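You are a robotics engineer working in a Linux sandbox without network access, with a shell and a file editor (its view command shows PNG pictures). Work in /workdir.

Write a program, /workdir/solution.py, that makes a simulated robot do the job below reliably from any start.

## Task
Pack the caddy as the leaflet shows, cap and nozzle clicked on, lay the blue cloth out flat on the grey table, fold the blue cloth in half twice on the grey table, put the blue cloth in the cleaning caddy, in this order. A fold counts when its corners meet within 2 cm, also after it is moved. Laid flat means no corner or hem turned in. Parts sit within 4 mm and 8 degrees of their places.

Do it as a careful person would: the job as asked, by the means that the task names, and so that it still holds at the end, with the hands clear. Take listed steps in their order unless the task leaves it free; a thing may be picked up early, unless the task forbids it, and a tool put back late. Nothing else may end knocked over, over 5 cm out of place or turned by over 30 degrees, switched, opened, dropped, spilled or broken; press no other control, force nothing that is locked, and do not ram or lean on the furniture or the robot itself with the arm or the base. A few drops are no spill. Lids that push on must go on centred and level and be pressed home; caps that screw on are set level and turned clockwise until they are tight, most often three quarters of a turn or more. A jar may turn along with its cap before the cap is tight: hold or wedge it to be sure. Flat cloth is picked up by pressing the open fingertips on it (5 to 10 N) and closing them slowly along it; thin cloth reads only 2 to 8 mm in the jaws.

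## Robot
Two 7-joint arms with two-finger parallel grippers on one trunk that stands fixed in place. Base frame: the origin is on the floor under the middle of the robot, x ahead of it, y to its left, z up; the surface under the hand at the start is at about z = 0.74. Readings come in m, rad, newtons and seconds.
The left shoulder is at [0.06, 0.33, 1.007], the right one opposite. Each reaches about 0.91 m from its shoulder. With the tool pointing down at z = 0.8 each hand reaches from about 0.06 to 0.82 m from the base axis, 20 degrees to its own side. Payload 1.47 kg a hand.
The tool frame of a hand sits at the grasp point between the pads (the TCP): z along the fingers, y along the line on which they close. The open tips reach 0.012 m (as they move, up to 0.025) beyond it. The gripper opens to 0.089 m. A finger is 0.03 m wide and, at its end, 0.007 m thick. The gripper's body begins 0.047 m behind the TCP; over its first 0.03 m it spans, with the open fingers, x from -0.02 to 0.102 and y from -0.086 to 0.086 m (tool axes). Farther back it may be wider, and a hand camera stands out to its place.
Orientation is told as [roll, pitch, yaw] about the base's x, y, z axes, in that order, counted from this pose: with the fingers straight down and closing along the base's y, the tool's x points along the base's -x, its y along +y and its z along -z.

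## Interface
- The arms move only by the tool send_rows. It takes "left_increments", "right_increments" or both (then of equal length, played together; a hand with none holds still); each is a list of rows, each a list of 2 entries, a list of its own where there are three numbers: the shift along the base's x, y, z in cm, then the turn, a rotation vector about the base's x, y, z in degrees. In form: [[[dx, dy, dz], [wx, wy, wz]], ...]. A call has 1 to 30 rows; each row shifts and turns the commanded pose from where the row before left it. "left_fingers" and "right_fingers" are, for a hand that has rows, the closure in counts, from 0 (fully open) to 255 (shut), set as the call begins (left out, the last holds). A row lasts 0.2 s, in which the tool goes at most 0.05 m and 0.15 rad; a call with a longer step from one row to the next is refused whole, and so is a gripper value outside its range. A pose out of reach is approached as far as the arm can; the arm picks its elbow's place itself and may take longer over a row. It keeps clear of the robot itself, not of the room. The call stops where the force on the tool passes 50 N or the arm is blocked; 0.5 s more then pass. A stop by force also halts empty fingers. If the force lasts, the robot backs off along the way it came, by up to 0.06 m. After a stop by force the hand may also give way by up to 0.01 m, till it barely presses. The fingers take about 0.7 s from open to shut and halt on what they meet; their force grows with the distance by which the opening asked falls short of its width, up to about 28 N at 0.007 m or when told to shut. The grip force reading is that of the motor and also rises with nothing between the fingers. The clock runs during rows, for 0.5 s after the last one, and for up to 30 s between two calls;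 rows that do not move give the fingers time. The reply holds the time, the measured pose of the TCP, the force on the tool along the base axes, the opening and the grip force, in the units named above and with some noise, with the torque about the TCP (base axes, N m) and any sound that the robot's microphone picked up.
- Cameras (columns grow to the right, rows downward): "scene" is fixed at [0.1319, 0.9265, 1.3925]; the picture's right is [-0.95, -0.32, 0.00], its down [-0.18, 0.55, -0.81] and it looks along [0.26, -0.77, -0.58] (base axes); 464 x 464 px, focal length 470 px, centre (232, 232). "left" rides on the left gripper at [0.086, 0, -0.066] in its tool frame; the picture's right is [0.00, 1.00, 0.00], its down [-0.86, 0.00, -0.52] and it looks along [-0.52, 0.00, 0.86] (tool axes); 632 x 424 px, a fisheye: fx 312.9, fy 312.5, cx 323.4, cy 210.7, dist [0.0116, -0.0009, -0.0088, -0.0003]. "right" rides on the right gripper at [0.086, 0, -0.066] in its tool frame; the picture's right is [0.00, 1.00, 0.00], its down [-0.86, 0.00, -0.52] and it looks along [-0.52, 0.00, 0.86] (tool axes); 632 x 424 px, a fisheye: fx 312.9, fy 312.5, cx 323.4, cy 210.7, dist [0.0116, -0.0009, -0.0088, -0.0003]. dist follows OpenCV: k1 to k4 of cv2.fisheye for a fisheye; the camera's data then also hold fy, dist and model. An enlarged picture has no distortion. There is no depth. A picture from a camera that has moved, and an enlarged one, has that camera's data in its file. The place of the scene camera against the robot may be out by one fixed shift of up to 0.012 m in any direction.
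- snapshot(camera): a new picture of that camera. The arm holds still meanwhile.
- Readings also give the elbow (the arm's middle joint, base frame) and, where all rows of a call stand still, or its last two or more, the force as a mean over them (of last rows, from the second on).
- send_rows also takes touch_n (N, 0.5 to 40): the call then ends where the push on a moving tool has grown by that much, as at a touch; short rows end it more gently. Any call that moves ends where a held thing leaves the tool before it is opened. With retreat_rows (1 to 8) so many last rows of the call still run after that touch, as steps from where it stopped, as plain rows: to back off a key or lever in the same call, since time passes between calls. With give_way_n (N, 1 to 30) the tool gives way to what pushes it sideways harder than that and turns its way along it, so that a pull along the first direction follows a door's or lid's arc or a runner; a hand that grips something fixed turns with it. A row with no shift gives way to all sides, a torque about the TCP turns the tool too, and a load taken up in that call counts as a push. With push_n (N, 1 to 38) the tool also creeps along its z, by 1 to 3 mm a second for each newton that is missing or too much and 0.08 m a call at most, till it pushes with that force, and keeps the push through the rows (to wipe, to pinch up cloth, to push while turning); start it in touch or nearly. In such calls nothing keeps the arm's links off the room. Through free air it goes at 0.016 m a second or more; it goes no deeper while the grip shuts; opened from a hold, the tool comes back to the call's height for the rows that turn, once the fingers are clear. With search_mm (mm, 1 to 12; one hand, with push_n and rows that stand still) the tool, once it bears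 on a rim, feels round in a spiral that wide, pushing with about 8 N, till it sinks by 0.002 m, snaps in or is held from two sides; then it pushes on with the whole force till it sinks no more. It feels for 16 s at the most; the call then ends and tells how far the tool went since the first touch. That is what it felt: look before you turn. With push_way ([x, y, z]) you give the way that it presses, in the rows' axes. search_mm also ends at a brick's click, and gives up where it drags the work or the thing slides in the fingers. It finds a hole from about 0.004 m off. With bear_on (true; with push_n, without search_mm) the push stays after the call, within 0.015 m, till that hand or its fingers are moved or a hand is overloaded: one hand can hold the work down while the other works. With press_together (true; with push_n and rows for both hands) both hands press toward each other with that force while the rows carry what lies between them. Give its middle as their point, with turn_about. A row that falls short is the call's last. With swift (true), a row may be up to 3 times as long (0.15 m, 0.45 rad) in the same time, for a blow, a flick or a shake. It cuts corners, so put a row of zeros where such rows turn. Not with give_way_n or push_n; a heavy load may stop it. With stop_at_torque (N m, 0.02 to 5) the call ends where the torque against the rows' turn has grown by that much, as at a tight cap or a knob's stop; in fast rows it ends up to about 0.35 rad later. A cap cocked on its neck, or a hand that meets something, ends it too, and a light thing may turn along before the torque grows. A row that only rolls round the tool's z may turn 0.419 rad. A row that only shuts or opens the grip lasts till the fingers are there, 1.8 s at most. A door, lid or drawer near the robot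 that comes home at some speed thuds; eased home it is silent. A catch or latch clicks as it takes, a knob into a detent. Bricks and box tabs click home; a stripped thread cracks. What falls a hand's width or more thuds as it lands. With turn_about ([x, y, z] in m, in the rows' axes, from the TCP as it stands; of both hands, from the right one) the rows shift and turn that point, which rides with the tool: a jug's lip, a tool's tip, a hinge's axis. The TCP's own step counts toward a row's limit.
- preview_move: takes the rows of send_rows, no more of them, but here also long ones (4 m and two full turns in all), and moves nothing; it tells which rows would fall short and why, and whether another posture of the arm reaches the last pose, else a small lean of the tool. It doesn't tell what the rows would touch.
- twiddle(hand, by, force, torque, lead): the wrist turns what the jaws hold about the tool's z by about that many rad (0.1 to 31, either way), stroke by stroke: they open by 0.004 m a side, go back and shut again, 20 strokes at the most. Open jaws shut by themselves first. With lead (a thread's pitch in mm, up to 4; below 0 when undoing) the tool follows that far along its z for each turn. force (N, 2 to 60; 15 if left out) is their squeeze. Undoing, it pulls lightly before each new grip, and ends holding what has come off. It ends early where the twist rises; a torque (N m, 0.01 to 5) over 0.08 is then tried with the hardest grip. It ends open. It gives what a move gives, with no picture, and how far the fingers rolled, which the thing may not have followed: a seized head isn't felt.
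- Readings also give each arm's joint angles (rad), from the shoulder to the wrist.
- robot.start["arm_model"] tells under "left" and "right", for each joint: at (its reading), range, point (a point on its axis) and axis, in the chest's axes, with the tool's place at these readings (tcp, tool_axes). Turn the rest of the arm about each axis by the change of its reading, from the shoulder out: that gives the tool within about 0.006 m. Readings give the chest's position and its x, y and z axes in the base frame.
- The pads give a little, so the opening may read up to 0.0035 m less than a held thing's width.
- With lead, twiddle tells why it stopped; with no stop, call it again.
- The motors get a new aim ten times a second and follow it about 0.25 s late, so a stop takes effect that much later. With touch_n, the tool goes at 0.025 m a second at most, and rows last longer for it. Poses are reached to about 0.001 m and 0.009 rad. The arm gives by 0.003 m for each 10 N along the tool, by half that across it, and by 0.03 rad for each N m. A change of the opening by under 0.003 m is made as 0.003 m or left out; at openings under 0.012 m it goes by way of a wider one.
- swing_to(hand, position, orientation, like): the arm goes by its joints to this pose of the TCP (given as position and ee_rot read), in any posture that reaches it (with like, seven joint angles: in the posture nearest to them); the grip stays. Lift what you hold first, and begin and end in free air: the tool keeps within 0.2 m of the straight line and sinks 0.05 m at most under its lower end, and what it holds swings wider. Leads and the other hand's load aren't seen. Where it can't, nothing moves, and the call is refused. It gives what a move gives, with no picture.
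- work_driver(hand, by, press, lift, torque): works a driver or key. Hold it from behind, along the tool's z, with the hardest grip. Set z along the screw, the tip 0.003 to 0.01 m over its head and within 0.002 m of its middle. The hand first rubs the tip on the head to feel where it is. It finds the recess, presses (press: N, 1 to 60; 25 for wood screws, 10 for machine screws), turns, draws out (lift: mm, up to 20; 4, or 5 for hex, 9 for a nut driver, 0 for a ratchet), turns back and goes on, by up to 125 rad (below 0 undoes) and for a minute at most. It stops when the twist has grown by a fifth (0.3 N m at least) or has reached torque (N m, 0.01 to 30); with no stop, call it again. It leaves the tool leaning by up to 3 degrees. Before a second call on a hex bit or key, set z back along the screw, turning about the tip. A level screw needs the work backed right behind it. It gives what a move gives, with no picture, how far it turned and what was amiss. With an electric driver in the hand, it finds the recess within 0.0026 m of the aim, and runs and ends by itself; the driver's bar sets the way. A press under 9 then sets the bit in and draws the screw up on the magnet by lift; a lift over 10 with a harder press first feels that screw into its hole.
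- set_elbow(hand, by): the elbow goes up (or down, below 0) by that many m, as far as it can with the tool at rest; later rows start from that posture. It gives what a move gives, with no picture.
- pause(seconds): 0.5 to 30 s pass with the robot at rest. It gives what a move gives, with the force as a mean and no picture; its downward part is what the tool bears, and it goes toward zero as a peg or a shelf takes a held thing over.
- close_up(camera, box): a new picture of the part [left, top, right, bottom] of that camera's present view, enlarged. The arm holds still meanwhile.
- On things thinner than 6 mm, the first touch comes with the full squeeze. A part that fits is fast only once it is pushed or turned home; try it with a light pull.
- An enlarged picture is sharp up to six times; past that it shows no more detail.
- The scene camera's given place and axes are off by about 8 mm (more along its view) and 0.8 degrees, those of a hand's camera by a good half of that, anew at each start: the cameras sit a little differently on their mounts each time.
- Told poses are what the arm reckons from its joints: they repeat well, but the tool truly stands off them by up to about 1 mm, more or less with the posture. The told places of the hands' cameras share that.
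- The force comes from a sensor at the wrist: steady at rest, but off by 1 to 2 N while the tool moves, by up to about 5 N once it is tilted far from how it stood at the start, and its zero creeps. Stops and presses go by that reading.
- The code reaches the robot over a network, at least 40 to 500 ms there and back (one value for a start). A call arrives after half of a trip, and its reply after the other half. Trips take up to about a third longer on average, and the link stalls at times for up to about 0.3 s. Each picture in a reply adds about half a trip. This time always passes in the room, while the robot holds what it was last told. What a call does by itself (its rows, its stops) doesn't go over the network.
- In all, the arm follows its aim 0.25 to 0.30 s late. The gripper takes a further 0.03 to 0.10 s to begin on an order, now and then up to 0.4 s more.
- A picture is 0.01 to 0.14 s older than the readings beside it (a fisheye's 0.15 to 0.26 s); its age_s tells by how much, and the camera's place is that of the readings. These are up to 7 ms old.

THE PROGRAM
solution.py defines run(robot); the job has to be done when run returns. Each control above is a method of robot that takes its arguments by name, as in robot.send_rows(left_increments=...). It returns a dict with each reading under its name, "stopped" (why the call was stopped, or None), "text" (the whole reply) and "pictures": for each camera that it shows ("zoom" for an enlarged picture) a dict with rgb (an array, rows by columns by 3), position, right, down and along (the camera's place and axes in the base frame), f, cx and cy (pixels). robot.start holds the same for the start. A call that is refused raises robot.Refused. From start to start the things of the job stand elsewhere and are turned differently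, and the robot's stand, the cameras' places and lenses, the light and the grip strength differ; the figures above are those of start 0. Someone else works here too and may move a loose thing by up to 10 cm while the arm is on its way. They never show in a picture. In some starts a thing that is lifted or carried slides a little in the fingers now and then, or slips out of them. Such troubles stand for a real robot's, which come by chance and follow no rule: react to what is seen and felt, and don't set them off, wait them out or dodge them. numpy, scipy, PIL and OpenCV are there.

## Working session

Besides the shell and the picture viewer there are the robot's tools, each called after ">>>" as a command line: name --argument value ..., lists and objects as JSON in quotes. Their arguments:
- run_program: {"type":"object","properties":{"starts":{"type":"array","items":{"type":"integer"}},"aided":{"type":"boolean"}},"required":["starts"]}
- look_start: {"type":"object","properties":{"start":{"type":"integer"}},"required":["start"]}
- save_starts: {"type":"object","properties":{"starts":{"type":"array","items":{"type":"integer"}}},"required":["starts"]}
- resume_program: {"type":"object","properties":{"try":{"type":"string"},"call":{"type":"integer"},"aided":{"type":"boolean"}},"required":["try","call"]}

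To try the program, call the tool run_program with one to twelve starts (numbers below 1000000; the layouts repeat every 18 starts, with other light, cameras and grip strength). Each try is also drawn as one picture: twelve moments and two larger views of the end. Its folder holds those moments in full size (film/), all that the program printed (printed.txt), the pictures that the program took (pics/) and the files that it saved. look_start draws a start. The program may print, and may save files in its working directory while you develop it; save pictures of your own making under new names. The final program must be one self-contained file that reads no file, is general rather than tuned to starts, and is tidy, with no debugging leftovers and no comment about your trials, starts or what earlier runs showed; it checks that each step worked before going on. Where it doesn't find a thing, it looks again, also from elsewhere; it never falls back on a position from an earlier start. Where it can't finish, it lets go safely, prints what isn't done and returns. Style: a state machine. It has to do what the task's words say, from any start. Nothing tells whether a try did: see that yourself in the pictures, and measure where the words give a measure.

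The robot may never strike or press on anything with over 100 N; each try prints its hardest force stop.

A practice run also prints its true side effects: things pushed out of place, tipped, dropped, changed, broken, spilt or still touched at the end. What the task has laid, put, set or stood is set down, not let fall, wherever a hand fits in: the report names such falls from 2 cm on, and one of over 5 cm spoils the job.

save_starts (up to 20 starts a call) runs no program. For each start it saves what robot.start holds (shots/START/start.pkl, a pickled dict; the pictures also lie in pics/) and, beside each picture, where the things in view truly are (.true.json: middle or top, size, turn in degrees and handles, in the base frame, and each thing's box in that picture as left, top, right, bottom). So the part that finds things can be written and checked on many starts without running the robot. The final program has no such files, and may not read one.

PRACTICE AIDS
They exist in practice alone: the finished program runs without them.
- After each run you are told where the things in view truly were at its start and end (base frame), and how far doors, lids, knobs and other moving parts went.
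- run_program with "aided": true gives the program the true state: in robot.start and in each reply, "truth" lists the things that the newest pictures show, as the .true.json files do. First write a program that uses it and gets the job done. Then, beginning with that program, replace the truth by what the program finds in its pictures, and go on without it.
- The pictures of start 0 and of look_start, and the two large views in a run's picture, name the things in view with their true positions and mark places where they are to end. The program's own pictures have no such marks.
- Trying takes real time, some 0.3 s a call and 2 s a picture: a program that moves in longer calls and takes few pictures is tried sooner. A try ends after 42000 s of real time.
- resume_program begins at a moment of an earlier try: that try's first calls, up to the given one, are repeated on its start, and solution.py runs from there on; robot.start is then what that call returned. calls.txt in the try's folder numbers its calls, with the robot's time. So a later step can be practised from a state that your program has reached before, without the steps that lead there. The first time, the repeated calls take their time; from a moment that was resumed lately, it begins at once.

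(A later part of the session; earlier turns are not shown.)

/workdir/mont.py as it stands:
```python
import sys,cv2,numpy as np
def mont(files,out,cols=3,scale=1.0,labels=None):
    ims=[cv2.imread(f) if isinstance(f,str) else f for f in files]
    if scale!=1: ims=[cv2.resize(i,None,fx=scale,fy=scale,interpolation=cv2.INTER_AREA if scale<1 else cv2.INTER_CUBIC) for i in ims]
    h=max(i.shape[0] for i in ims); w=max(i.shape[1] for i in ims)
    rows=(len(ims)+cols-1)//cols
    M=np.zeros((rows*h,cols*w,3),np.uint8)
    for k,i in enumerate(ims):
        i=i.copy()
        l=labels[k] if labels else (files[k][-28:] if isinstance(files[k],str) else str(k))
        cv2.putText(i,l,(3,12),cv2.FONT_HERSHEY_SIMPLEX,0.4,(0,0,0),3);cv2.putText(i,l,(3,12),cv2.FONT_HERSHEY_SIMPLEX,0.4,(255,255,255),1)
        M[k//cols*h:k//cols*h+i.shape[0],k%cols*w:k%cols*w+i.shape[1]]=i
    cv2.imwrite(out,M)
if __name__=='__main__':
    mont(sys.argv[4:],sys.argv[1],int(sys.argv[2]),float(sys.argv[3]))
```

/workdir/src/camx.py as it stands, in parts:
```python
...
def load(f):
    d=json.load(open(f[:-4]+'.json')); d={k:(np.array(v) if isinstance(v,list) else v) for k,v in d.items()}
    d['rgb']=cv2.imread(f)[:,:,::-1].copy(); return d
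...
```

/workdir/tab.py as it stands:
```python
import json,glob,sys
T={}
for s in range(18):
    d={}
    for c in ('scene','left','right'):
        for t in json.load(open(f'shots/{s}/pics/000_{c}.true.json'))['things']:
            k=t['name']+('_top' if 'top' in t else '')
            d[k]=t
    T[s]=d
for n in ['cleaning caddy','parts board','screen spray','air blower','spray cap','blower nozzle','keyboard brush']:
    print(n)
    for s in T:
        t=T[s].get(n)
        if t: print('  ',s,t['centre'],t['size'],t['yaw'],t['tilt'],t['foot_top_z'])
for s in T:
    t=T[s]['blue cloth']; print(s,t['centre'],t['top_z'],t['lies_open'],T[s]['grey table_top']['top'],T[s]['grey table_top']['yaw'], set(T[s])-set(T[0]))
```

View /workdir/start0/pics/000_scene.png

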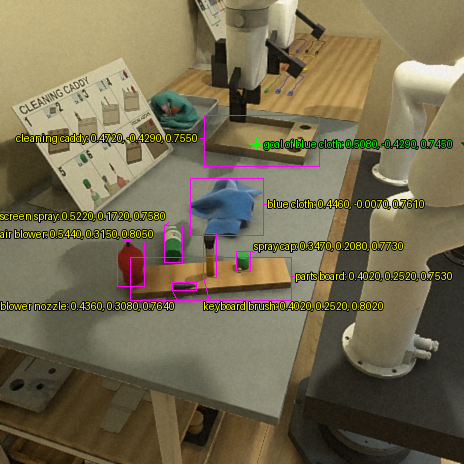

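```bash
cd /workdir; python3 tab.py; ls runs runs/007_start7 runs/007_start7/* | head -80; cat runs/007_start7/log.txt
```

```text
cleaning caddy
   0 [0.472, -0.429, 0.755] [0.246, 0.31, 0.03] 90.0 0 [0.74, 0.77]
   1 [0.453, -0.323, 0.755] [0.246, 0.31, 0.03] -135.0 0 [0.74, 0.77]
   2 [0.472, -0.366, 0.755] [0.246, 0.31, 0.03] 159.0 0 [0.74, 0.77]
   3 [0.467, -0.447, 0.755] [0.246, 0.31, 0.03] 127.0 0 [0.74, 0.77]
   4 [0.435, -0.289, 0.755] [0.246, 0.31, 0.03] 151.0 0 [0.74, 0.77]
   5 [0.417, -0.348, 0.755] [0.246, 0.31, 0.03] 25.0 0 [0.74, 0.77]
   6 [0.459, -0.435, 0.755] [0.246, 0.31, 0.03] -161.0 0 [0.74, 0.77]
   7 [0.426, -0.499, 0.755] [0.246, 0.31, 0.03] 35.0 0 [0.74, 0.77]
   8 [0.445, -0.357, 0.755] [0.246, 0.31, 0.03] -143.0 0 [0.74, 0.77]
   9 [0.485, -0.422, 0.755] [0.246, 0.31, 0.03] 75.0 0 [0.74, 0.77]
   10 [0.448, -0.497, 0.755] [0.246, 0.31, 0.03] 4.0 0 [0.74, 0.77]
   11 [0.45, -0.466, 0.755] [0.246, 0.31, 0.03] -26.0 0 [0.74, 0.77]
   12 [0.446, -0.427, 0.755] [0.246, 0.31, 0.03] 46.0 0 [0.74, 0.77]
   13 [0.453, -0.346, 0.755] [0.246, 0.31, 0.03] 119.0 0 [0.74, 0.77]
   14 [0.457, -0.304, 0.755] [0.246, 0.31, 0.03] 121.0 0 [0.74, 0.77]
   15 [0.44, -0.427, 0.755] [0.246, 0.31, 0.03] -82.0 0 [0.74, 0.77]
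   16 [0.446, -0.447, 0.755] [0.246, 0.31, 0.03] 39.0 0 [0.74, 0.77]
   17 [0.434, -0.47, 0.755] [0.246, 0.31, 0.03] 94.0 0 [0.74, 0.77]
parts board
   0 [0.402, 0.252, 0.753] [0.08, 0.32, 0.027] -66.0 0 [0.74, 0.767]
   1 [0.486, 0.341, 0.753] [0.08, 0.32, 0.027] -87.0 0 [0.74, 0.767]
   2 [0.394, 0.294, 0.753] [0.08, 0.32, 0.027] -82.0 0 [0.74, 0.767]
   3 [0.42, 0.249, 0.753] [0.08, 0.32, 0.027] -102.0 0 [0.74, 0.767]
   4 [0.396, 0.401, 0.753] [0.08, 0.32, 0.027] -94.0 0 [0.74, 0.767]
   5 [0.393, 0.349, 0.753] [0.08, 0.32, 0.027] -86.0 0 [0.74, 0.767]
   6 [0.483, 0.288, 0.753] [0.08, 0.32, 0.027] -76.0 0 [0.74, 0.767]
   7 [0.53, 0.314, 0.753] [0.08, 0.32, 0.027] -101.0 0 [0.74, 0.767]
   8 [0.392, 0.246, 0.753] [0.08, 0.32, 0.027] -106.0 0 [0.74, 0.767]
   9 [0.457, 0.334, 0.753] [0.08, 0.32, 0.027] -73.0 0 [0.74, 0.767]
   10 [0.518, 0.302, 0.753] [0.08, 0.32, 0.027] -108.0 0 [0.74, 0.767]
   11 [0.425, 0.297, 0.753] [0.08, 0.32, 0.027] -81.0 0 [0.74, 0.767]
   12 [0.512, 0.303, 0.753] [0.08, 0.32, 0.027] -100.0 0 [0.74, 0.767]
   13 [0.382, 0.275, 0.753] [0.08, 0.32, 0.027] -84.0 0 [0.74, 0.767]
   14 [0.421, 0.372, 0.753] [0.08, 0.32, 0.027] -98.0 0 [0.74, 0.767]
   15 [0.488, 0.251, 0.753] [0.08, 0.32, 0.027] -96.0 0 [0.74, 0.767]
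   16 [0.387, 0.304, 0.753] [0.08, 0.32, 0.027] -95.0 0 [0.74, 0.767]
   17 [0.375, 0.266, 0.753] [0.08, 0.32, 0.027] -92.0 0 [0.74, 0.767]
screen spray
   0 [0.522, 0.172, 0.758] [0.037, 0.037, 0.107] -156.0 90 [0.732, 0.784]
   1 [0.612, 0.462, 0.759] [0.037, 0.037, 0.107] 4.0 90 [0.732, 0.785]
   2 [0.449, 0.275, 0.811] [0.037, 0.037, 0.107] -51.0 0 [0.758, 0.865]
   3 [0.473, 0.212, 0.811] [0.037, 0.037, 0.107] 85.0 0 [0.758, 0.865]
   4 [0.458, 0.396, 0.811] [0.037, 0.037, 0.107] -94.0 0 [0.758, 0.865]
   5 [0.561, 0.254, 0.758] [0.037, 0.037, 0.107] -175.0 90 [0.732, 0.784]
   6 [0.577, 0.344, 0.811] [0.037, 0.037, 0.107] 51.0 0 [0.758, 0.865]
   7 [0.435, 0.359, 0.811] [0.037, 0.037, 0.107] 170.0 0 [0.758, 0.865]
   8 [0.314, 0.271, 0.811] [0.037, 0.037, 0.107] -145.0 0 [0.758, 0.865]
   9 [0.331, 0.294, 0.811] [0.037, 0.037, 0.107] 116.0 0 [0.758, 0.865]
   10 [0.3, 0.389, 0.758] [0.037, 0.037, 0.107] -108.0 90 [0.737, 0.779]
   11 [0.576, 0.209, 0.758] [0.037, 0.037, 0.107] 9.0 90 [0.732, 0.784]
   12 [0.567, 0.428, 0.759] [0.037, 0.037, 0.107] 169.0 90 [0.737, 0.78]
   13 [0.36, 0.147, 0.759] [0.037, 0.037, 0.107] 4.0 90 [0.737, 0.78]
   14 [0.438, 0.257, 0.758] [0.037, 0.037, 0.107] 174.0 90 [0.737, 0.779]
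   15 [0.369, 0.281, 0.811] [0.037, 0.037, 0.107] -76.0 0 [0.758, 0.865]
   16 [0.449, 0.298, 0.811] [0.037, 0.037, 0.107] -95.0 0 [0.758, 0.865]
   17 [0.387, 0.134, 0.758] [0.037, 0.037, 0.107] -3.0 90 [0.732, 0.784]
air blower
   0 [0.544, 0.315, 0.805] [0.051, 0.051, 0.095] 124.0 0 [0.758, 0.853]
   1 [0.639, 0.314, 0.805] [0.051, 0.051, 0.095] 128.0 0 [0.758, 0.853]
   2 [0.515, 0.429, 0.766] [0.051, 0.051, 0.095] -172.0 83 [0.731, 0.801]
   3 [0.56, 0.236, 0.805] [0.051, 0.051, 0.095] -67.0 0 [0.758, 0.853]
   4 [0.52, 0.287, 0.766] [0.051, 0.051, 0.095] 3.0 83 [0.724, 0.808]
   5 [0.533, 0.464, 0.766] [0.051, 0.051, 0.095] -2.0 83 [0.724, 0.807]
   6 [0.633, 0.223, 0.766] [0.051, 0.051, 0.095] -168.0 83 [0.731, 0.8]
   7 [0.678, 0.253, 0.805] [0.051, 0.051, 0.095] 65.0 0 [0.758, 0.853]
   8 [0.61, 0.161, 0.766] [0.051, 0.051, 0.095] 86.0 83 [0.726, 0.805]
   9 [0.541, 0.243, 0.766] [0.051, 0.051, 0.095] 60.0 83 [0.731, 0.8]
   10 [0.626, 0.145, 0.766] [0.051, 0.051, 0.095] 155.0 83 [0.724, 0.807]
   11 [0.523, 0.431, 0.766] [0.051, 0.051, 0.095] 2.0 83 [0.724, 0.808]
   12 [0.731, 0.195, 0.766] [0.051, 0.051, 0.095] 20.0 83 [0.731, 0.8]
   13 [0.533, 0.298, 0.805] [0.051, 0.051, 0.095] -96.0 0 [0.758, 0.853]
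   14 [0.562, 0.317, 0.805] [0.051, 0.051, 0.095] -147.0 0 [0.758, 0.853]
   15 [0.643, 0.229, 0.805] [0.051, 0.051, 0.095] 50.0 0 [0.758, 0.853]
   16 [0.244, 0.428, 0.766] [0.051, 0.051, 0.095] -8.0 83 [0.726, 0.805]
   17 [0.486, 0.373, 0.766] [0.051, 0.051, 0.095] 166.0 83 [0.726, 0.805]
spray cap
   0 [0.347, 0.208, 0.773] [0.028, 0.028, 0.03] 173.0 0 [0.758, 0.788]
   1 [0.362, 0.298, 0.773] [0.028, 0.028, 0.03] -163.0 0 [0.758, 0.788]
   2 [0.215, 0.195, 0.755] [0.028, 0.028, 0.03] 109.0 180 [0.74, 0.77]
   3 [0.302, 0.248, 0.773] [0.028, 0.028, 0.03] 34.0 0 [0.758, 0.788]
   4 [0.224, 0.464, 0.754] [0.028, 0.028, 0.03] -156.0 90 [0.734, 0.773]
   5 [0.336, 0.379, 0.773] [0.028, 0.028, 0.03] 66.0 0 [0.758, 0.788]
   6 [0.352, 0.328, 0.754] [0.028, 0.028, 0.03] -169.0 90 [0.737, 0.77]
   7 [0.376, 0.33, 0.773] [0.028, 0.028, 0.03] -13.0 0 [0.758, 0.788]
   8 [0.421, 0.339, 0.755] [0.028, 0.028, 0.03] -103.0 180 [0.74, 0.77]
   9 [0.413, 0.25, 0.754] [0.028, 0.028, 0.03] -163.0 90 [0.737, 0.77]
   10 [0.469, 0.416, 0.755] [0.028, 0.028, 0.03] 111.0 180 [0.74, 0.77]
   11 [0.256, 0.221, 0.754] [0.028, 0.028, 0.03] -57.0 90 [0.737, 0.77]
   12 [0.648, 0.318, 0.773] [0.028, 0.028, 0.03] -69.0 0 [0.758, 0.788]
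   13 [0.454, 0.306, 0.773] [0.028, 0.028, 0.03] -95.0 0 [0.758, 0.788]
   14 [0.478, 0.438, 0.754] [0.028, 0.028, 0.03] 126.0 90 [0.734, 0.773]
   15 [0.438, 0.325, 0.754] [0.028, 0.028, 0.03] 174.0 90 [0.735, 0.773]
   16 [0.255, 0.278, 0.773] [0.028, 0.028, 0.03] 152.0 0 [0.758, 0.788]
   17 [0.472, 0.245, 0.773] [0.028, 0.028, 0.03] 160.0 0 [0.758, 0.788]
blower nozzle
   0 [0.436, 0.308, 0.764] [0.015, 0.015, 0.046] -93.0 100 [0.751, 0.777]
   1 [0.346, 0.393, 0.746] [0.015, 0.015, 0.046] 98.0 100 [0.733, 0.759]
   2 [0.335, 0.322, 0.764] [0.015, 0.015, 0.046] 75.0 100 [0.753, 0.776]
   3 [0.343, 0.19, 0.746] [0.015, 0.015, 0.046] -178.0 100 [0.732, 0.76]
   4 [0.409, 0.352, 0.746] [0.015, 0.015, 0.046] -78.0 100 [0.732, 0.76]
   5 [0.205, 0.307, 0.746] [0.015, 0.015, 0.046] -29.0 100 [0.732, 0.76]
   6 [0.532, 0.311, 0.764] [0.015, 0.015, 0.046] 124.0 100 [0.751, 0.777]
   7 [0.601, 0.265, 0.764] [0.015, 0.015, 0.046] 72.0 100 [0.751, 0.777]
   8 [0.265, 0.3, 0.764] [0.015, 0.015, 0.046] 166.0 100 [0.751, 0.777]
   9 [0.553, 0.427, 0.754] [0.015, 0.015, 0.046] 178.0 72 [0.737, 0.771]
   10 [0.536, 0.235, 0.746] [0.015, 0.015, 0.046] 39.0 100 [0.733, 0.759]
   11 [0.334, 0.277, 0.764] [0.015, 0.015, 0.046] 93.0 100 [0.751, 0.777]
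   12 [0.424, 0.266, 0.746] [0.015, 0.015, 0.046] -140.0 100 [0.733, 0.759]
   13 [0.348, 0.271, 0.764] [0.015, 0.015, 0.046] 99.0 100 [0.751, 0.777]
   14 [0.553, 0.422, 0.746] [0.015, 0.015, 0.046] 152.0 100 [0.732, 0.76]
   15 [0.42, 0.223, 0.764] [0.015, 0.015, 0.046] -133.0 100 [0.753, 0.776]
   16 [0.344, 0.345, 0.764] [0.015, 0.015, 0.046] 89.0 100 [0.751, 0.777]
   17 [0.396, 0.301, 0.764] [0.015, 0.015, 0.046] -120.0 100 [0.751, 0.777]
keyboard brush
   0 [0.402, 0.252, 0.802] [0.024, 0.024, 0.114] -66.0 0 [0.745, 0.859]
   1 [0.486, 0.341, 0.802] [0.024, 0.024, 0.114] -87.0 0 [0.745, 0.859]
   2 [0.394, 0.294, 0.802] [0.024, 0.024, 0.114] -82.0 0 [0.745, 0.859]
   3 [0.42, 0.249, 0.802] [0.024, 0.024, 0.114] -102.0 0 [0.745, 0.859]
   4 [0.396, 0.401, 0.802] [0.024, 0.024, 0.114] -94.0 0 [0.745, 0.859]
   5 [0.393, 0.349, 0.802] [0.024, 0.024, 0.114] -86.0 0 [0.745, 0.859]
   6 [0.483, 0.288, 0.802] [0.024, 0.024, 0.114] -76.0 0 [0.745, 0.859]
   7 [0.53, 0.314, 0.802] [0.024, 0.024, 0.114] -101.0 0 [0.745, 0.859]
   8 [0.392, 0.246, 0.802] [0.024, 0.024, 0.114] -106.0 0 [0.745, 0.859]
   9 [0.457, 0.334, 0.802] [0.024, 0.024, 0.114] -73.0 0 [0.745, 0.859]
   10 [0.518, 0.302, 0.802] [0.024, 0.024, 0.114] -108.0 0 [0.745, 0.859]
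   11 [0.425, 0.297, 0.802] [0.024, 0.024, 0.114] -81.0 0 [0.745, 0.859]
   12 [0.512, 0.303, 0.802] [0.024, 0.024, 0.114] -100.0 0 [0.745, 0.859]
   13 [0.382, 0.275, 0.802] [0.024, 0.024, 0.114] -84.0 0 [0.745, 0.859]
   14 [0.421, 0.372, 0.802] [0.024, 0.024, 0.114] -98.0 0 [0.745, 0.859]
   15 [0.488, 0.251, 0.802] [0.024, 0.024, 0.114] -96.0 0 [0.745, 0.859]
   16 [0.387, 0.304, 0.802] [0.024, 0.024, 0.114] -95.0 0 [0.745, 0.859]
   17 [0.375, 0.266, 0.802] [0.024, 0.024, 0.114] -92.0 0 [0.745, 0.859]
0 [0.446, -0.007, 0.761] 0.814 0.24 [0.595, -0.085, 0.74] 90.0 set()
1 [0.441, 0.025, 0.761] 0.817 0.24 [0.595, 0.015, 0.74] 90.0 set()
2 [0.444, -0.023, 0.762] 0.812 0.24 [0.595, -0.085, 0.74] 90.0 set()
3 [0.359, -0.024, 0.76] 0.807 0.25 [0.595, -0.085, 0.74] 90.0 set()
4 [0.41, 0.029, 0.763] 0.814 0.26 [0.595, 0.015, 0.74] 90.0 set()
5 [0.45, 0.09, 0.759] 0.805 0.26 [0.595, 0.015, 0.74] 90.0 set()
6 [0.413, -0.066, 0.761] 0.81 0.25 [0.595, -0.085, 0.74] 90.0 set()
7 [0.484, -0.026, 0.759] 0.809 0.27 [0.595, -0.085, 0.74] 90.0 {'teal t-shirt', 'returns basket'}
8 [0.444, -0.012, 0.759] 0.812 0.28 [0.595, -0.085, 0.74] 90.0 {'caddy leaflet'}
9 [0.418, 0.067, 0.762] 0.813 0.25 [0.595, -0.035, 0.74] 90.0 set()
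10 [0.441, 0.042, 0.761] 0.818 0.24 [0.595, -0.085, 0.74] 90.0 set()
11 [0.369, -0.01, 0.761] 0.811 0.25 [0.595, -0.085, 0.74] 90.0 set()
12 [0.493, -0.031, 0.763] 0.819 0.26 [0.595, -0.085, 0.74] 90.0 set()
13 [0.392, -0.056, 0.763] 0.818 0.23 [0.595, -0.085, 0.74] 90.0 {'caddy leaflet'}
14 [0.391, 0.142, 0.757] 0.804 0.29 [0.595, 0.015, 0.74] 90.0 set()
15 [0.462, 0.008, 0.76] 0.812 0.27 [0.595, -0.085, 0.74] 90.0 set()
16 [0.454, -0.088, 0.761] 0.81 0.27 [0.595, -0.085, 0.74] 90.0 {'teal t-shirt'}
17 [0.444, -0.077, 0.762] 0.817 0.27 [0.595, -0.085, 0.74] 90.0 {'teal t-shirt', 'returns basket'}
runs/007_start7/calls.pkl
runs/007_start7/calls.txt
runs/007_start7/film.png
runs/007_start7/log.txt
runs/007_start7/printed.txt
runs/007_start7/solution.py

runs:
002_start1
003_start0
005_start0
006_start1
006_start10
006_start16
006_start7
007_start0
007_start10
007_start11
007_start12
007_start15
007_start16
007_start17
007_start2
007_start3
007_start6
007_start7
007_start9

runs/007_start7:
calls.pkl
calls.txt
film
film.png
log.txt
pics
printed.txt
solution.py

runs/007_start7/film:
00_0s.png
01_9s.png
02_22s.png
03_24s.png
04_30s.png
05_39s.png
06_47s.png
07_54s.png
08_60s.png
09_67s.png
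10_72s.png
11_73s.png

runs/007_start7/pics:
000_left.json
000_left.png
000_right.json
000_right.png
000_scene.json
000_scene.png
012_scene.json
012_scene.png
017_scene.json
017_scene.png
018_zoom.json
018_zoom.png
026_zoom.json
026_zoom.png
030_scene.json
030_scene.png
031_zoom.json
031_zoom.png
039_scene.json
039_scene.png
042_scene.json
042_scene.png
043_zoom.json
043_zoom.png
layout 7 (0.04, 0.005, 0, 25, 1)
#2 t=8.9 real=30 swung | l [0.42, 0.1704, 1.0001] F[0.1, -0.2, 0.0] gap 0.0887 gf 0 | r [0.4201, -0.2199, 1.0] F[-0.1, -0.2, 0.0] gap 0.0887 gf 0
[ 0.405 -0.274  0.01   2.229  0.003  1.189  0.415] [ 0.284 -0.333  0.01   2.283  0.005  1.194  0.295]
#4 t=14.1 real=56 above | l [0.5805, -0.0042, 0.7752] F[0.1, -0.2, 0.0] gap 0.0405 gf 0 | r [0.4297, -0.1469, 0.7753] F[0.1, 0.1, -0.1] gap 0.0405 gf 0
#5 t=15.3 real=75 down | l [0.5808, -0.0043, 0.766] F[0.3, -0.5, 1.8] gap 0.0405 gf 0 | r [0.4297, -0.1467, 0.7659] F[-0.6, -0.3, 3.3] gap 0.0405 gf 0
#6 t=17.5 real=122 shut | l [0.5812, -0.0049, 0.7664] F[-1.4, 0.0, 6.7] gap 0.0025 gf 28 | r [0.4305, -0.146, 0.7665] F[0.4, 0.0, 5.7] gap 0.0025 gf 28
#7 t=21.6 real=202 lifted | l [0.3597, 0.0966, 1.1167] F[-0.1, -0.1, -0.1] gap 0.0025 gf 28 | r [0.3585, -0.1753, 1.1165] F[-0.1, 0.0, 0.0] gap 0.0025 gf 28
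   #8 send_rows STOP stopped in row 1 (left hand): the force on the tool changed by as much as was asked; the commanded pose now li
#8 t=23.9 real=236 stretched | l [0.3596, 0.1197, 1.1164] F[0.3, -1.8, -0.3] gap 0.0025 gf 28 | r [0.3593, -0.1979, 1.1165] F[0.0, 1.8, 0.1] gap 0.0025 gf 28
    hang [[0.364, 0.145, 0.769], [0.364, -0.187, 0.778], [0.36, -0.213, 1.091], [0.36, 0.138, 1.09]] open 0.06 top 1.109
   #10 send_rows TEXT left hand out of reach, approached as far as the arm can: row 22 (row 22: the arm is stretched; short by 0.022 m and 0.0 rad)
#10 t=30.0 real=309 laid | l [0.64, 0.1158, 0.7783] F[1.2, -0.7, -1.4] gap 0.0025 gf 28 | r [0.6603, -0.1967, 0.7689] F[0.5, 0.7, 0.3] gap 0.0025 gf 28
    held [[0.314, 0.136, 0.741], [0.334, -0.206, 0.741], [0.649, -0.212, 0.745], [0.629, 0.134, 0.754]] open 0.92 top 0.771
    opened [[0.314, 0.136, 0.741], [0.334, -0.206, 0.741], [0.654, -0.21, 0.741], [0.642, 0.137, 0.75]] open 0.95 top 0.766
   #12 send_rows TEXT left hand out of reach, approached as far as the arm can: row 1 (row 1: the arm is stretched; short by 0.04 m and 0.0 rad) | right hand out of reach, approached as far as the arm can: row 1 (row 1: the arm is stretched; short by 0.039 m and 0.0 rad)
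#12 t=33.2 real=331 clear | l [0.6408, 0.116, 0.7811] F[1.3, -0.7, -1.3] gap 0.0405 gf 0 | r [0.6605, -0.1961, 0.7729] F[0.7, 0.7, 1.3] gap 0.0405 gf 0
    FLAT [[0.314, 0.136, 0.741], [0.334, -0.206, 0.741], [0.654, -0.21, 0.741], [0.653, 0.137, 0.744]] open 0.96 top 0.759
sides [0.343, 0.32, 0.347, 0.339]
   #15 send_rows TEXT left hand out of reach, approached as far as the arm can: row 1 (row 1: the arm is stretched; short by 0.039 m and 0.0 rad) | right hand out of reach, approached as far as the arm can: row 1 (row 1: the arm is stretched; short by 0.039 m and 0.0 rad)
#16 t=37.1 real=355 above | l [0.6441, 0.1165, 0.7597] F[4.7, -0.9, 5.1] gap 0.0424 gf 2 | r [0.6641, -0.1962, 0.7561] F[4.4, -0.2, 13.0] gap 0.0424 gf 3
#17 t=38.8 real=370 down | l [0.6442, 0.1167, 0.756] F[6.3, -0.1, 14.2] gap 0.0420 gf 3 | r [0.664, -0.1962, 0.7558] F[3.6, -0.4, 27.4] gap 0.0431 gf 5
   #18 send_rows TEXT right hand out of reach, approached as far as the arm can: row 1 (row 1: the arm is stretched; short by 0.0 m and 0.0 rad)
#18 t=42.0 real=405 shut | l [0.643, 0.1161, 0.7633] F[-2.9, 0.8, 21.3] gap 0.0084 gf 18 | r [0.6616, -0.195, 0.7606] F[-3.3, -0.5, 30.6] gap 0.0196 gf 24
    pinched [[0.315, 0.135, 0.741], [0.337, -0.208, 0.741], [0.65, -0.21, 0.74], [0.63, 0.137, 0.741]] open 0.93 top 0.758
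#19 t=47.3 real=466 folded | l [0.3322, 0.1166, 0.7663] F[3.4, 2.9, 23.3] gap 0.0032 gf 6 | r [0.356, -0.1871, 0.766] F[2.9, -4.4, 41.1] gap 0.0044 gf 10
    held [[0.293, 0.132, 0.741], [0.334, -0.206, 0.741], [0.368, -0.203, 0.744], [0.344, 0.138, 0.744]] open 0.5 top 0.759
    opened [[0.288, 0.13, 0.741], [0.328, -0.205, 0.741], [0.368, -0.207, 0.75], [0.348, 0.139, 0.756]] open 0.51 top 0.76
#22 t=53.2 real=528 clear | l [0.4193, 0.16, 0.9354] F[0.4, -0.3, -0.2] gap 0.0405 gf 0 | r [0.4203, -0.2405, 0.9283] F[0.0, 0.0, -0.1] gap 0.0401 gf 0
    FOLD1 [[0.288, 0.133, 0.741], [0.316, -0.205, 0.741], [0.359, -0.207, 0.75], [0.36, 0.14, 0.749]] open 0.51 top 0.758
miss [0.072 0.007 0.008] [ 0.043 -0.002  0.009]
   #26 send_rows STOP stopped in row 2 (right hand): the force on the tool passed its limit at 52 N (the readings are from after the
   #26 send_rows TEXT stops so far: 1, the hardest at 52 N
#26 t=59.7 real=547 above | r [0.4232, -0.1873, 0.7666] F[-0.6, -0.5, 2.9] gap 0.0401 gf 0
   #27 send_rows TEXT stops so far: 1, the hardest at 52 N
#27 t=60.9 real=553 down | r [0.4233, -0.1873, 0.7665] F[-0.7, -0.5, 4.0] gap 0.0401 gf 0
   #28 send_rows TEXT stops so far: 1, the hardest at 52 N
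#28 t=62.8 real=567 shut | r [0.4244, -0.1872, 0.7673] F[-0.5, -0.5, 7.1] gap 0.0055 gf 28
    pinched [[0.292, 0.128, 0.741], [0.328, -0.216, 0.741], [0.365, -0.207, 0.77], [0.364, 0.132, 0.747]] open 0.48 top 0.77
   #29 send_rows TEXT stops so far: 1, the hardest at 52 N
#29 t=67.2 real=627 folded | r [0.4073, 0.1282, 0.7765] F[-0.3, 0.5, 0.1] gap 0.0051 gf 28
    held [[0.288, 0.135, 0.741], [0.319, 0.085, 0.776], [0.314, 0.122, 0.78], [0.302, 0.139, 0.743]] open 0.25 top 0.78
{'right': array([0.4084, 0.1278, 0.745 ])}
   #31 send_rows TEXT stops so far: 1, the hardest at 52 N
    opened [[0.288, 0.135, 0.741], [0.307, 0.126, 0.773], [0.308, 0.148, 0.748], [0.302, 0.139, 0.742]] open 0.25 top 0.787
   #32 send_rows TEXT stops so far: 1, the hardest at 52 N
#32 t=71.5 real=688 clear | l [0.4498, 0.3794, 1.0055] F[0.1, -0.1, -0.1] gap 0.0405 gf 0 | r [0.407, 0.0775, 0.9561] F[-0.2, 0.7, -0.1] gap 0.0253 gf 0
    FOLD2 [[0.288, 0.135, 0.741], [0.302, 0.137, 0.753], [0.305, 0.148, 0.743], [0.302, 0.139, 0.743]] open 0.26 top 0.775
spread 0.02149418526020468
```

```bash
cd /workdir; cat > /tmp/an.py <<'E'
import pickle,numpy as np,sys
np.set_printoptions(precision=4,suppress=True,linewidth=200)
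C=pickle.load(open(sys.argv[1]+'/calls.pkl','rb'))
prev=None
seen=set()
for n,name,k,r,aim in C:
    if name=='send_rows' and prev is not None:
        for h in('left','right'):
            if h+'_increments' in k:
                d=np.sum([row[0] for row in k[h+'_increments']],0)/100
                print(n,h[0],{a:b for a,b in k.items() if 'incr' not in a and 'fing' not in a},len(k[h+'_increments']),'got-asked mm',1000*(np.array(r[h+'_position'])-prev[h+'_position']-d),'F',r[h+'_force'])
    ex=[l for l in r['text'].split('\n') if not l.startswith(('left_','right_','chest','time_s','left joints','right joints','taken'))]
    for l in ex:
        if l[:30] not in seen: seen.add(l[:30]); print('    >>',l)
    if 'left_position' in r: prev=r
E
python3 /tmp/an.py runs/007_start10
```

```text
3 l {} 16 got-asked mm [ 0.1861 -0.2839  0.1   ] F [-0.1, 0.1, 0.0]
3 r {} 16 got-asked mm [ 0.0712  0.7992 -0.6   ] F [0.1, 0.1, 0.2]
4 l {} 3 got-asked mm [ 0.   0.4 -0.5] F [0.0, 0.2, 0.1]
4 r {} 3 got-asked mm [-0.1 -0.8 -0.2] F [0.4, 0.0, -0.4]
5 l {'push_n': 7} 3 got-asked mm [ 0.6 -0.8 -1.9] F [-0.7, 0.8, 8.0]
5 r {'push_n': 7} 3 got-asked mm [ 1.3  2.4 -1.6] F [-1.0, 1.0, 7.7]
6 l {'push_n': 7} 2 got-asked mm [ 0.3 -0.9  1. ] F [0.1, -0.5, 6.6]
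6 r {'push_n': 7} 2 got-asked mm [0.7 0.2 1.4] F [1.0, 0.9, 6.6]
7 l {} 14 got-asked mm [-1.4  1.8 -5.2] F [-0.2, 0.2, -0.2]
7 r {} 14 got-asked mm [-2.1 -3.  -3.6] F [0.1, 0.1, -0.4]
8 l {'touch_n': 2.5} 1 got-asked mm [ -0.5 -15.5   0.3] F [0.1, -1.8, -0.2]
8 r {'touch_n': 2.5} 1 got-asked mm [ 0.7 15.8 -0.8] F [0.1, 1.5, -0.4]
    >> stopped in row 1 (left hand): the force on the tool changed by as much as was asked; the commanded pose now lies on the row's line, as far along as the tool got
10 l {} 22 got-asked mm [ 2.1  -0.15  0.8 ] F [0.0, 0.1, -0.1]
10 r {} 22 got-asked mm [-0.4   0.15 -0.2 ] F [-0.1, -0.1, -0.1]
11 l {} 1 got-asked mm [-1.9  0.7 -2.2] F [0.0, 0.1, 0.1]
11 r {} 1 got-asked mm [ 0.  -0.1  0. ] F [-0.1, -0.1, -0.1]
12 l {} 6 got-asked mm [ 0.6   0.15 -0.2 ] F [0.0, 0.1, -0.2]
12 r {} 6 got-asked mm [-0.3  -0.05 -0.1 ] F [0.3, -0.1, -0.1]
    >> 1.21 times; it has an f, cx and cy of its own
15 l {} 5 got-asked mm [ 1.2203 -0.5486  2.4   ] F [-0.1, 0.2, -0.1]
15 r {} 5 got-asked mm [0.2794 0.2522 1.1   ] F [0.1, 0.0, -0.1]
16 l {} 1 got-asked mm [-0.7  0.8 -0.9] F [-0.3, 0.0, -0.4]
16 r {} 1 got-asked mm [-0.2  0.1 -0.2] F [-0.2, 0.0, -0.3]
17 l {'push_n': 7} 3 got-asked mm [ 1.5 -1.6 -2.3] F [-0.2, 0.6, 6.4]
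17 r {'push_n': 7} 3 got-asked mm [ 1.9  0.6 -2.2] F [-0.7, 0.2, 7.0]
18 l {'push_n': 7} 2 got-asked mm [-0.5 -1.1  0.9] F [-1.3, -0.1, 7.1]
18 r {'push_n': 7} 2 got-asked mm [ 0.1 -0.3  0.8] F [-0.1, 0.7, 7.1]
19 l {} 17 got-asked mm [-0.3155  1.099  -4.7   ] F [0.2, -3.1, 0.4]
19 r {} 17 got-asked mm [-1.9829 -0.2757 -3.4   ] F [0.3, 3.1, 0.7]
21 l {} 1 got-asked mm [-0.8  0.2 -1. ] F [0.4, 0.9, 3.7]
21 r {} 1 got-asked mm [ 0.8 -0.4 -2.4] F [0.4, 0.2, 0.9]
22 l {} 5 got-asked mm [-0.1845  0.001  -1.4   ] F [0.1, 0.3, -0.1]
22 r {} 5 got-asked mm [-0.8171 -0.4243  0.1   ] F [0.8, 0.3, -0.1]
25 l {} 16 got-asked mm [0.3 0.7 0.1] F [0.0, 0.1, 0.1]
25 r {} 16 got-asked mm [-0.8591  0.6429 -0.3   ] F [0.1, 0.2, -0.2]
26 r {} 2 got-asked mm [0.4 0.2 0. ] F [0.0, 0.2, 0.1]
27 r {'push_n': 7} 3 got-asked mm [2.6 1.5 2. ] F [-0.2, 1.5, 8.5]
28 r {'push_n': 7} 2 got-asked mm [-0.8 -0.6  1.9] F [0.1, 0.2, 6.1]
29 r {} 17 got-asked mm [-2.1398 -0.9116 -3.7   ] F [0.5, 0.0, 0.6]
31 r {} 1 got-asked mm [-0.3 -0.3 -0.2] F [0.5, 0.1, -0.1]
32 r {} 5 got-asked mm [-0.6 -0.5 -1. ] F [0.5, 0.0, -0.6]
```

```bash
cd /workdir; ls runs/007_start10/pics runs/007_start15/pics | head -60; python3 mont.py v/a.png 3 0.8 runs/007_start10/pics/0{18,26,31,43}_zoom.png runs/007_start15/pics/0{18,31}_zoom.png 2>&1 | tail -1; grep -h -A1 -E "hang|FLAT" runs/007_start{10,15,16,11,2}/log.txt
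```

```text
runs/007_start10/pics:
000_left.json
000_left.png
000_right.json
000_right.png
000_scene.json
000_scene.png
012_scene.json
012_scene.png
017_scene.json
017_scene.png
018_zoom.json
018_zoom.png
026_zoom.json
026_zoom.png
029_scene.json
029_scene.png
030_zoom.json
030_zoom.png
038_scene.json
038_scene.png
041_scene.json
041_scene.png
042_zoom.json
042_zoom.png

runs/007_start15/pics:
000_left.json
000_left.png
000_right.json
000_right.png
000_scene.json
000_scene.png
012_scene.json
012_scene.png
017_scene.json
017_scene.png
018_zoom.json
018_zoom.png
026_zoom.json
026_zoom.png
029_scene.json
029_scene.png
030_zoom.json
030_zoom.png
039_scene.json
039_scene.png
042_scene.json
042_scene.png
043_zoom.json
043_zoom.png

   #8 send_rows STOP stopped in row 1 (left hand): the force on the tool changed by as much as was asked; the commanded pose now li
#8 t=22.3 real=196 stretched | l [0.3581, 0.0613, 1.1151] F[0.1, -1.8, -0.2] gap 0.0023 gf 29 | r [0.3586, -0.2622, 1.1156] F[0.1, 1.5, -0.4] gap 0.0020 gf 27
    hang [[0.351, 0.087, 0.768], [0.339, -0.239, 0.771], [0.359, -0.279, 1.093], [0.369, 0.068, 1.081]] open 0.06 top 1.104
#10 t=28.7 real=257 laid | l [0.6621, 0.0586, 0.7718] F[0.0, 0.1, -0.1] gap 0.0023 gf 28 | r [0.6596, -0.2586, 0.7708] F[-0.1, -0.1, -0.1] gap 0.0020 gf 28
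--
    FLAT [[0.341, 0.091, 0.741], [0.345, -0.256, 0.741], [0.686, -0.267, 0.75], [0.688, 0.065, 0.741]] open 0.94 top 0.759
sides [0.347, 0.341, 0.332, 0.348]
--
   #8 send_rows STOP stopped in row 1 (right hand): the force on the tool changed by as much as was asked; the commanded pose now l
#8 t=23.2 real=220 stretched | l [0.3592, 0.1105, 1.1151] F[0.0, -0.4, -0.4] gap 0.0019 gf 28 | r [0.3578, -0.19, 1.116] F[0.0, 0.5, -0.3] gap 0.0016 gf 28
    hang [[0.367, 0.147, 0.751], [0.342, -0.181, 0.752], [0.359, -0.201, 1.091], [0.359, 0.124, 1.095]] open 0.07 top 1.103
   #10 send_rows TEXT left hand out of reach, approached as far as the arm can: row 22 (row 22: the arm is stretched; short by 0.026 m and 0.0 rad)
--
    FLAT [[0.295, 0.133, 0.741], [0.319, -0.213, 0.741], [0.663, -0.205, 0.741], [0.647, 0.13, 0.747]] open 0.97 top 0.757
sides [0.347, 0.344, 0.335, 0.352]
--
   #8 send_rows STOP stopped in row 1 (left hand): the force on the tool changed by as much as was asked; the commanded pose now li
#8 t=23.6 real=232 stretched | l [0.3587, 0.1378, 1.1143] F[-0.2, -1.2, -0.2] gap 0.0029 gf 7 | r [0.3575, -0.1782, 1.1163] F[-0.4, 0.9, 0.0] gap 0.0019 gf 22
    hang [[0.358, 0.179, 0.769], [0.355, -0.157, 0.77], [0.358, -0.182, 1.085], [0.376, 0.141, 1.07]] open 0.07 top 1.104
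   #10 send_rows TEXT left hand out of reach, approached as far as the arm can: row 22 (row 22: the arm is stretched; short by 0.013 m and 0.0 rad)
--
    FLAT [[0.32, 0.175, 0.741], [0.328, -0.169, 0.741], [0.647, -0.178, 0.741], [0.628, 0.15, 0.741]] open 0.95 top 0.76
sides [0.344, 0.319, 0.329, 0.309]
--
   #8 send_rows STOP stopped in row 1 (left hand): the force on the tool changed by as much as was asked; the commanded pose now li
#8 t=22.7 real=236 stretched | l [0.3576, 0.0762, 1.1173] F[0.2, -1.1, -0.4] gap 0.0027 gf 6 | r [0.358, -0.196, 1.1175] F[-0.2, 1.0, 0.0] gap 0.0032 gf 10
    hang [[0.367, 0.132, 0.768], [0.348, -0.196, 0.79], [0.358, -0.206, 1.096], [0.373, 0.118, 1.085]] open 0.08 top 1.12
   #10 send_rows TEXT left hand out of reach, approached as far as the arm can: row 21 (row 21: the arm is stretched; short by 0.005 m and 0.0 rad)
--
    FLAT [[0.298, 0.14, 0.741], [0.322, -0.207, 0.741], [0.661, -0.208, 0.741], [0.65, 0.124, 0.741]] open 0.97 top 0.763
sides [0.348, 0.339, 0.332, 0.352]
--
   #8 send_rows STOP stopped in row 1 (left hand): the force on the tool changed by as much as was asked; the commanded pose now li
#8 t=26.0 real=278 stretched | l [0.3578, 0.1658, 1.1151] F[-0.2, -1.8, -0.5] gap 0.0037 gf 9 | r [0.3583, -0.1274, 1.117] F[-0.1, 1.4, -0.1] gap 0.0028 gf 7
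    hang [[0.371, 0.213, 0.785], [0.361, -0.097, 0.779], [0.359, -0.14, 1.092], [0.37, 0.167, 1.077]] open 0.09 top 1.109
#10 t=32.1 real=330 laid | l [0.6607, 0.1636, 0.77] F[0.0, -0.4, -0.1] gap 0.0037 gf 8 | r [0.6599, -0.1235, 0.7713] F[-0.1, 0.0, -0.2] gap 0.0028 gf 6
--
    FLAT [[0.363, 0.245, 0.741], [0.345, -0.098, 0.741], [0.673, -0.135, 0.741], [0.699, 0.183, 0.741]] open 0.95 top 0.758
sides [0.343, 0.33, 0.319, 0.342]
```

```bash
cd /workdir; python3 mont.py v/a.png 3 0.8 runs/007_start10/pics/0{18,26,30,42}_zoom.png runs/007_start15/pics/0{18,30}_zoom.png
```

```text
(no output)
```

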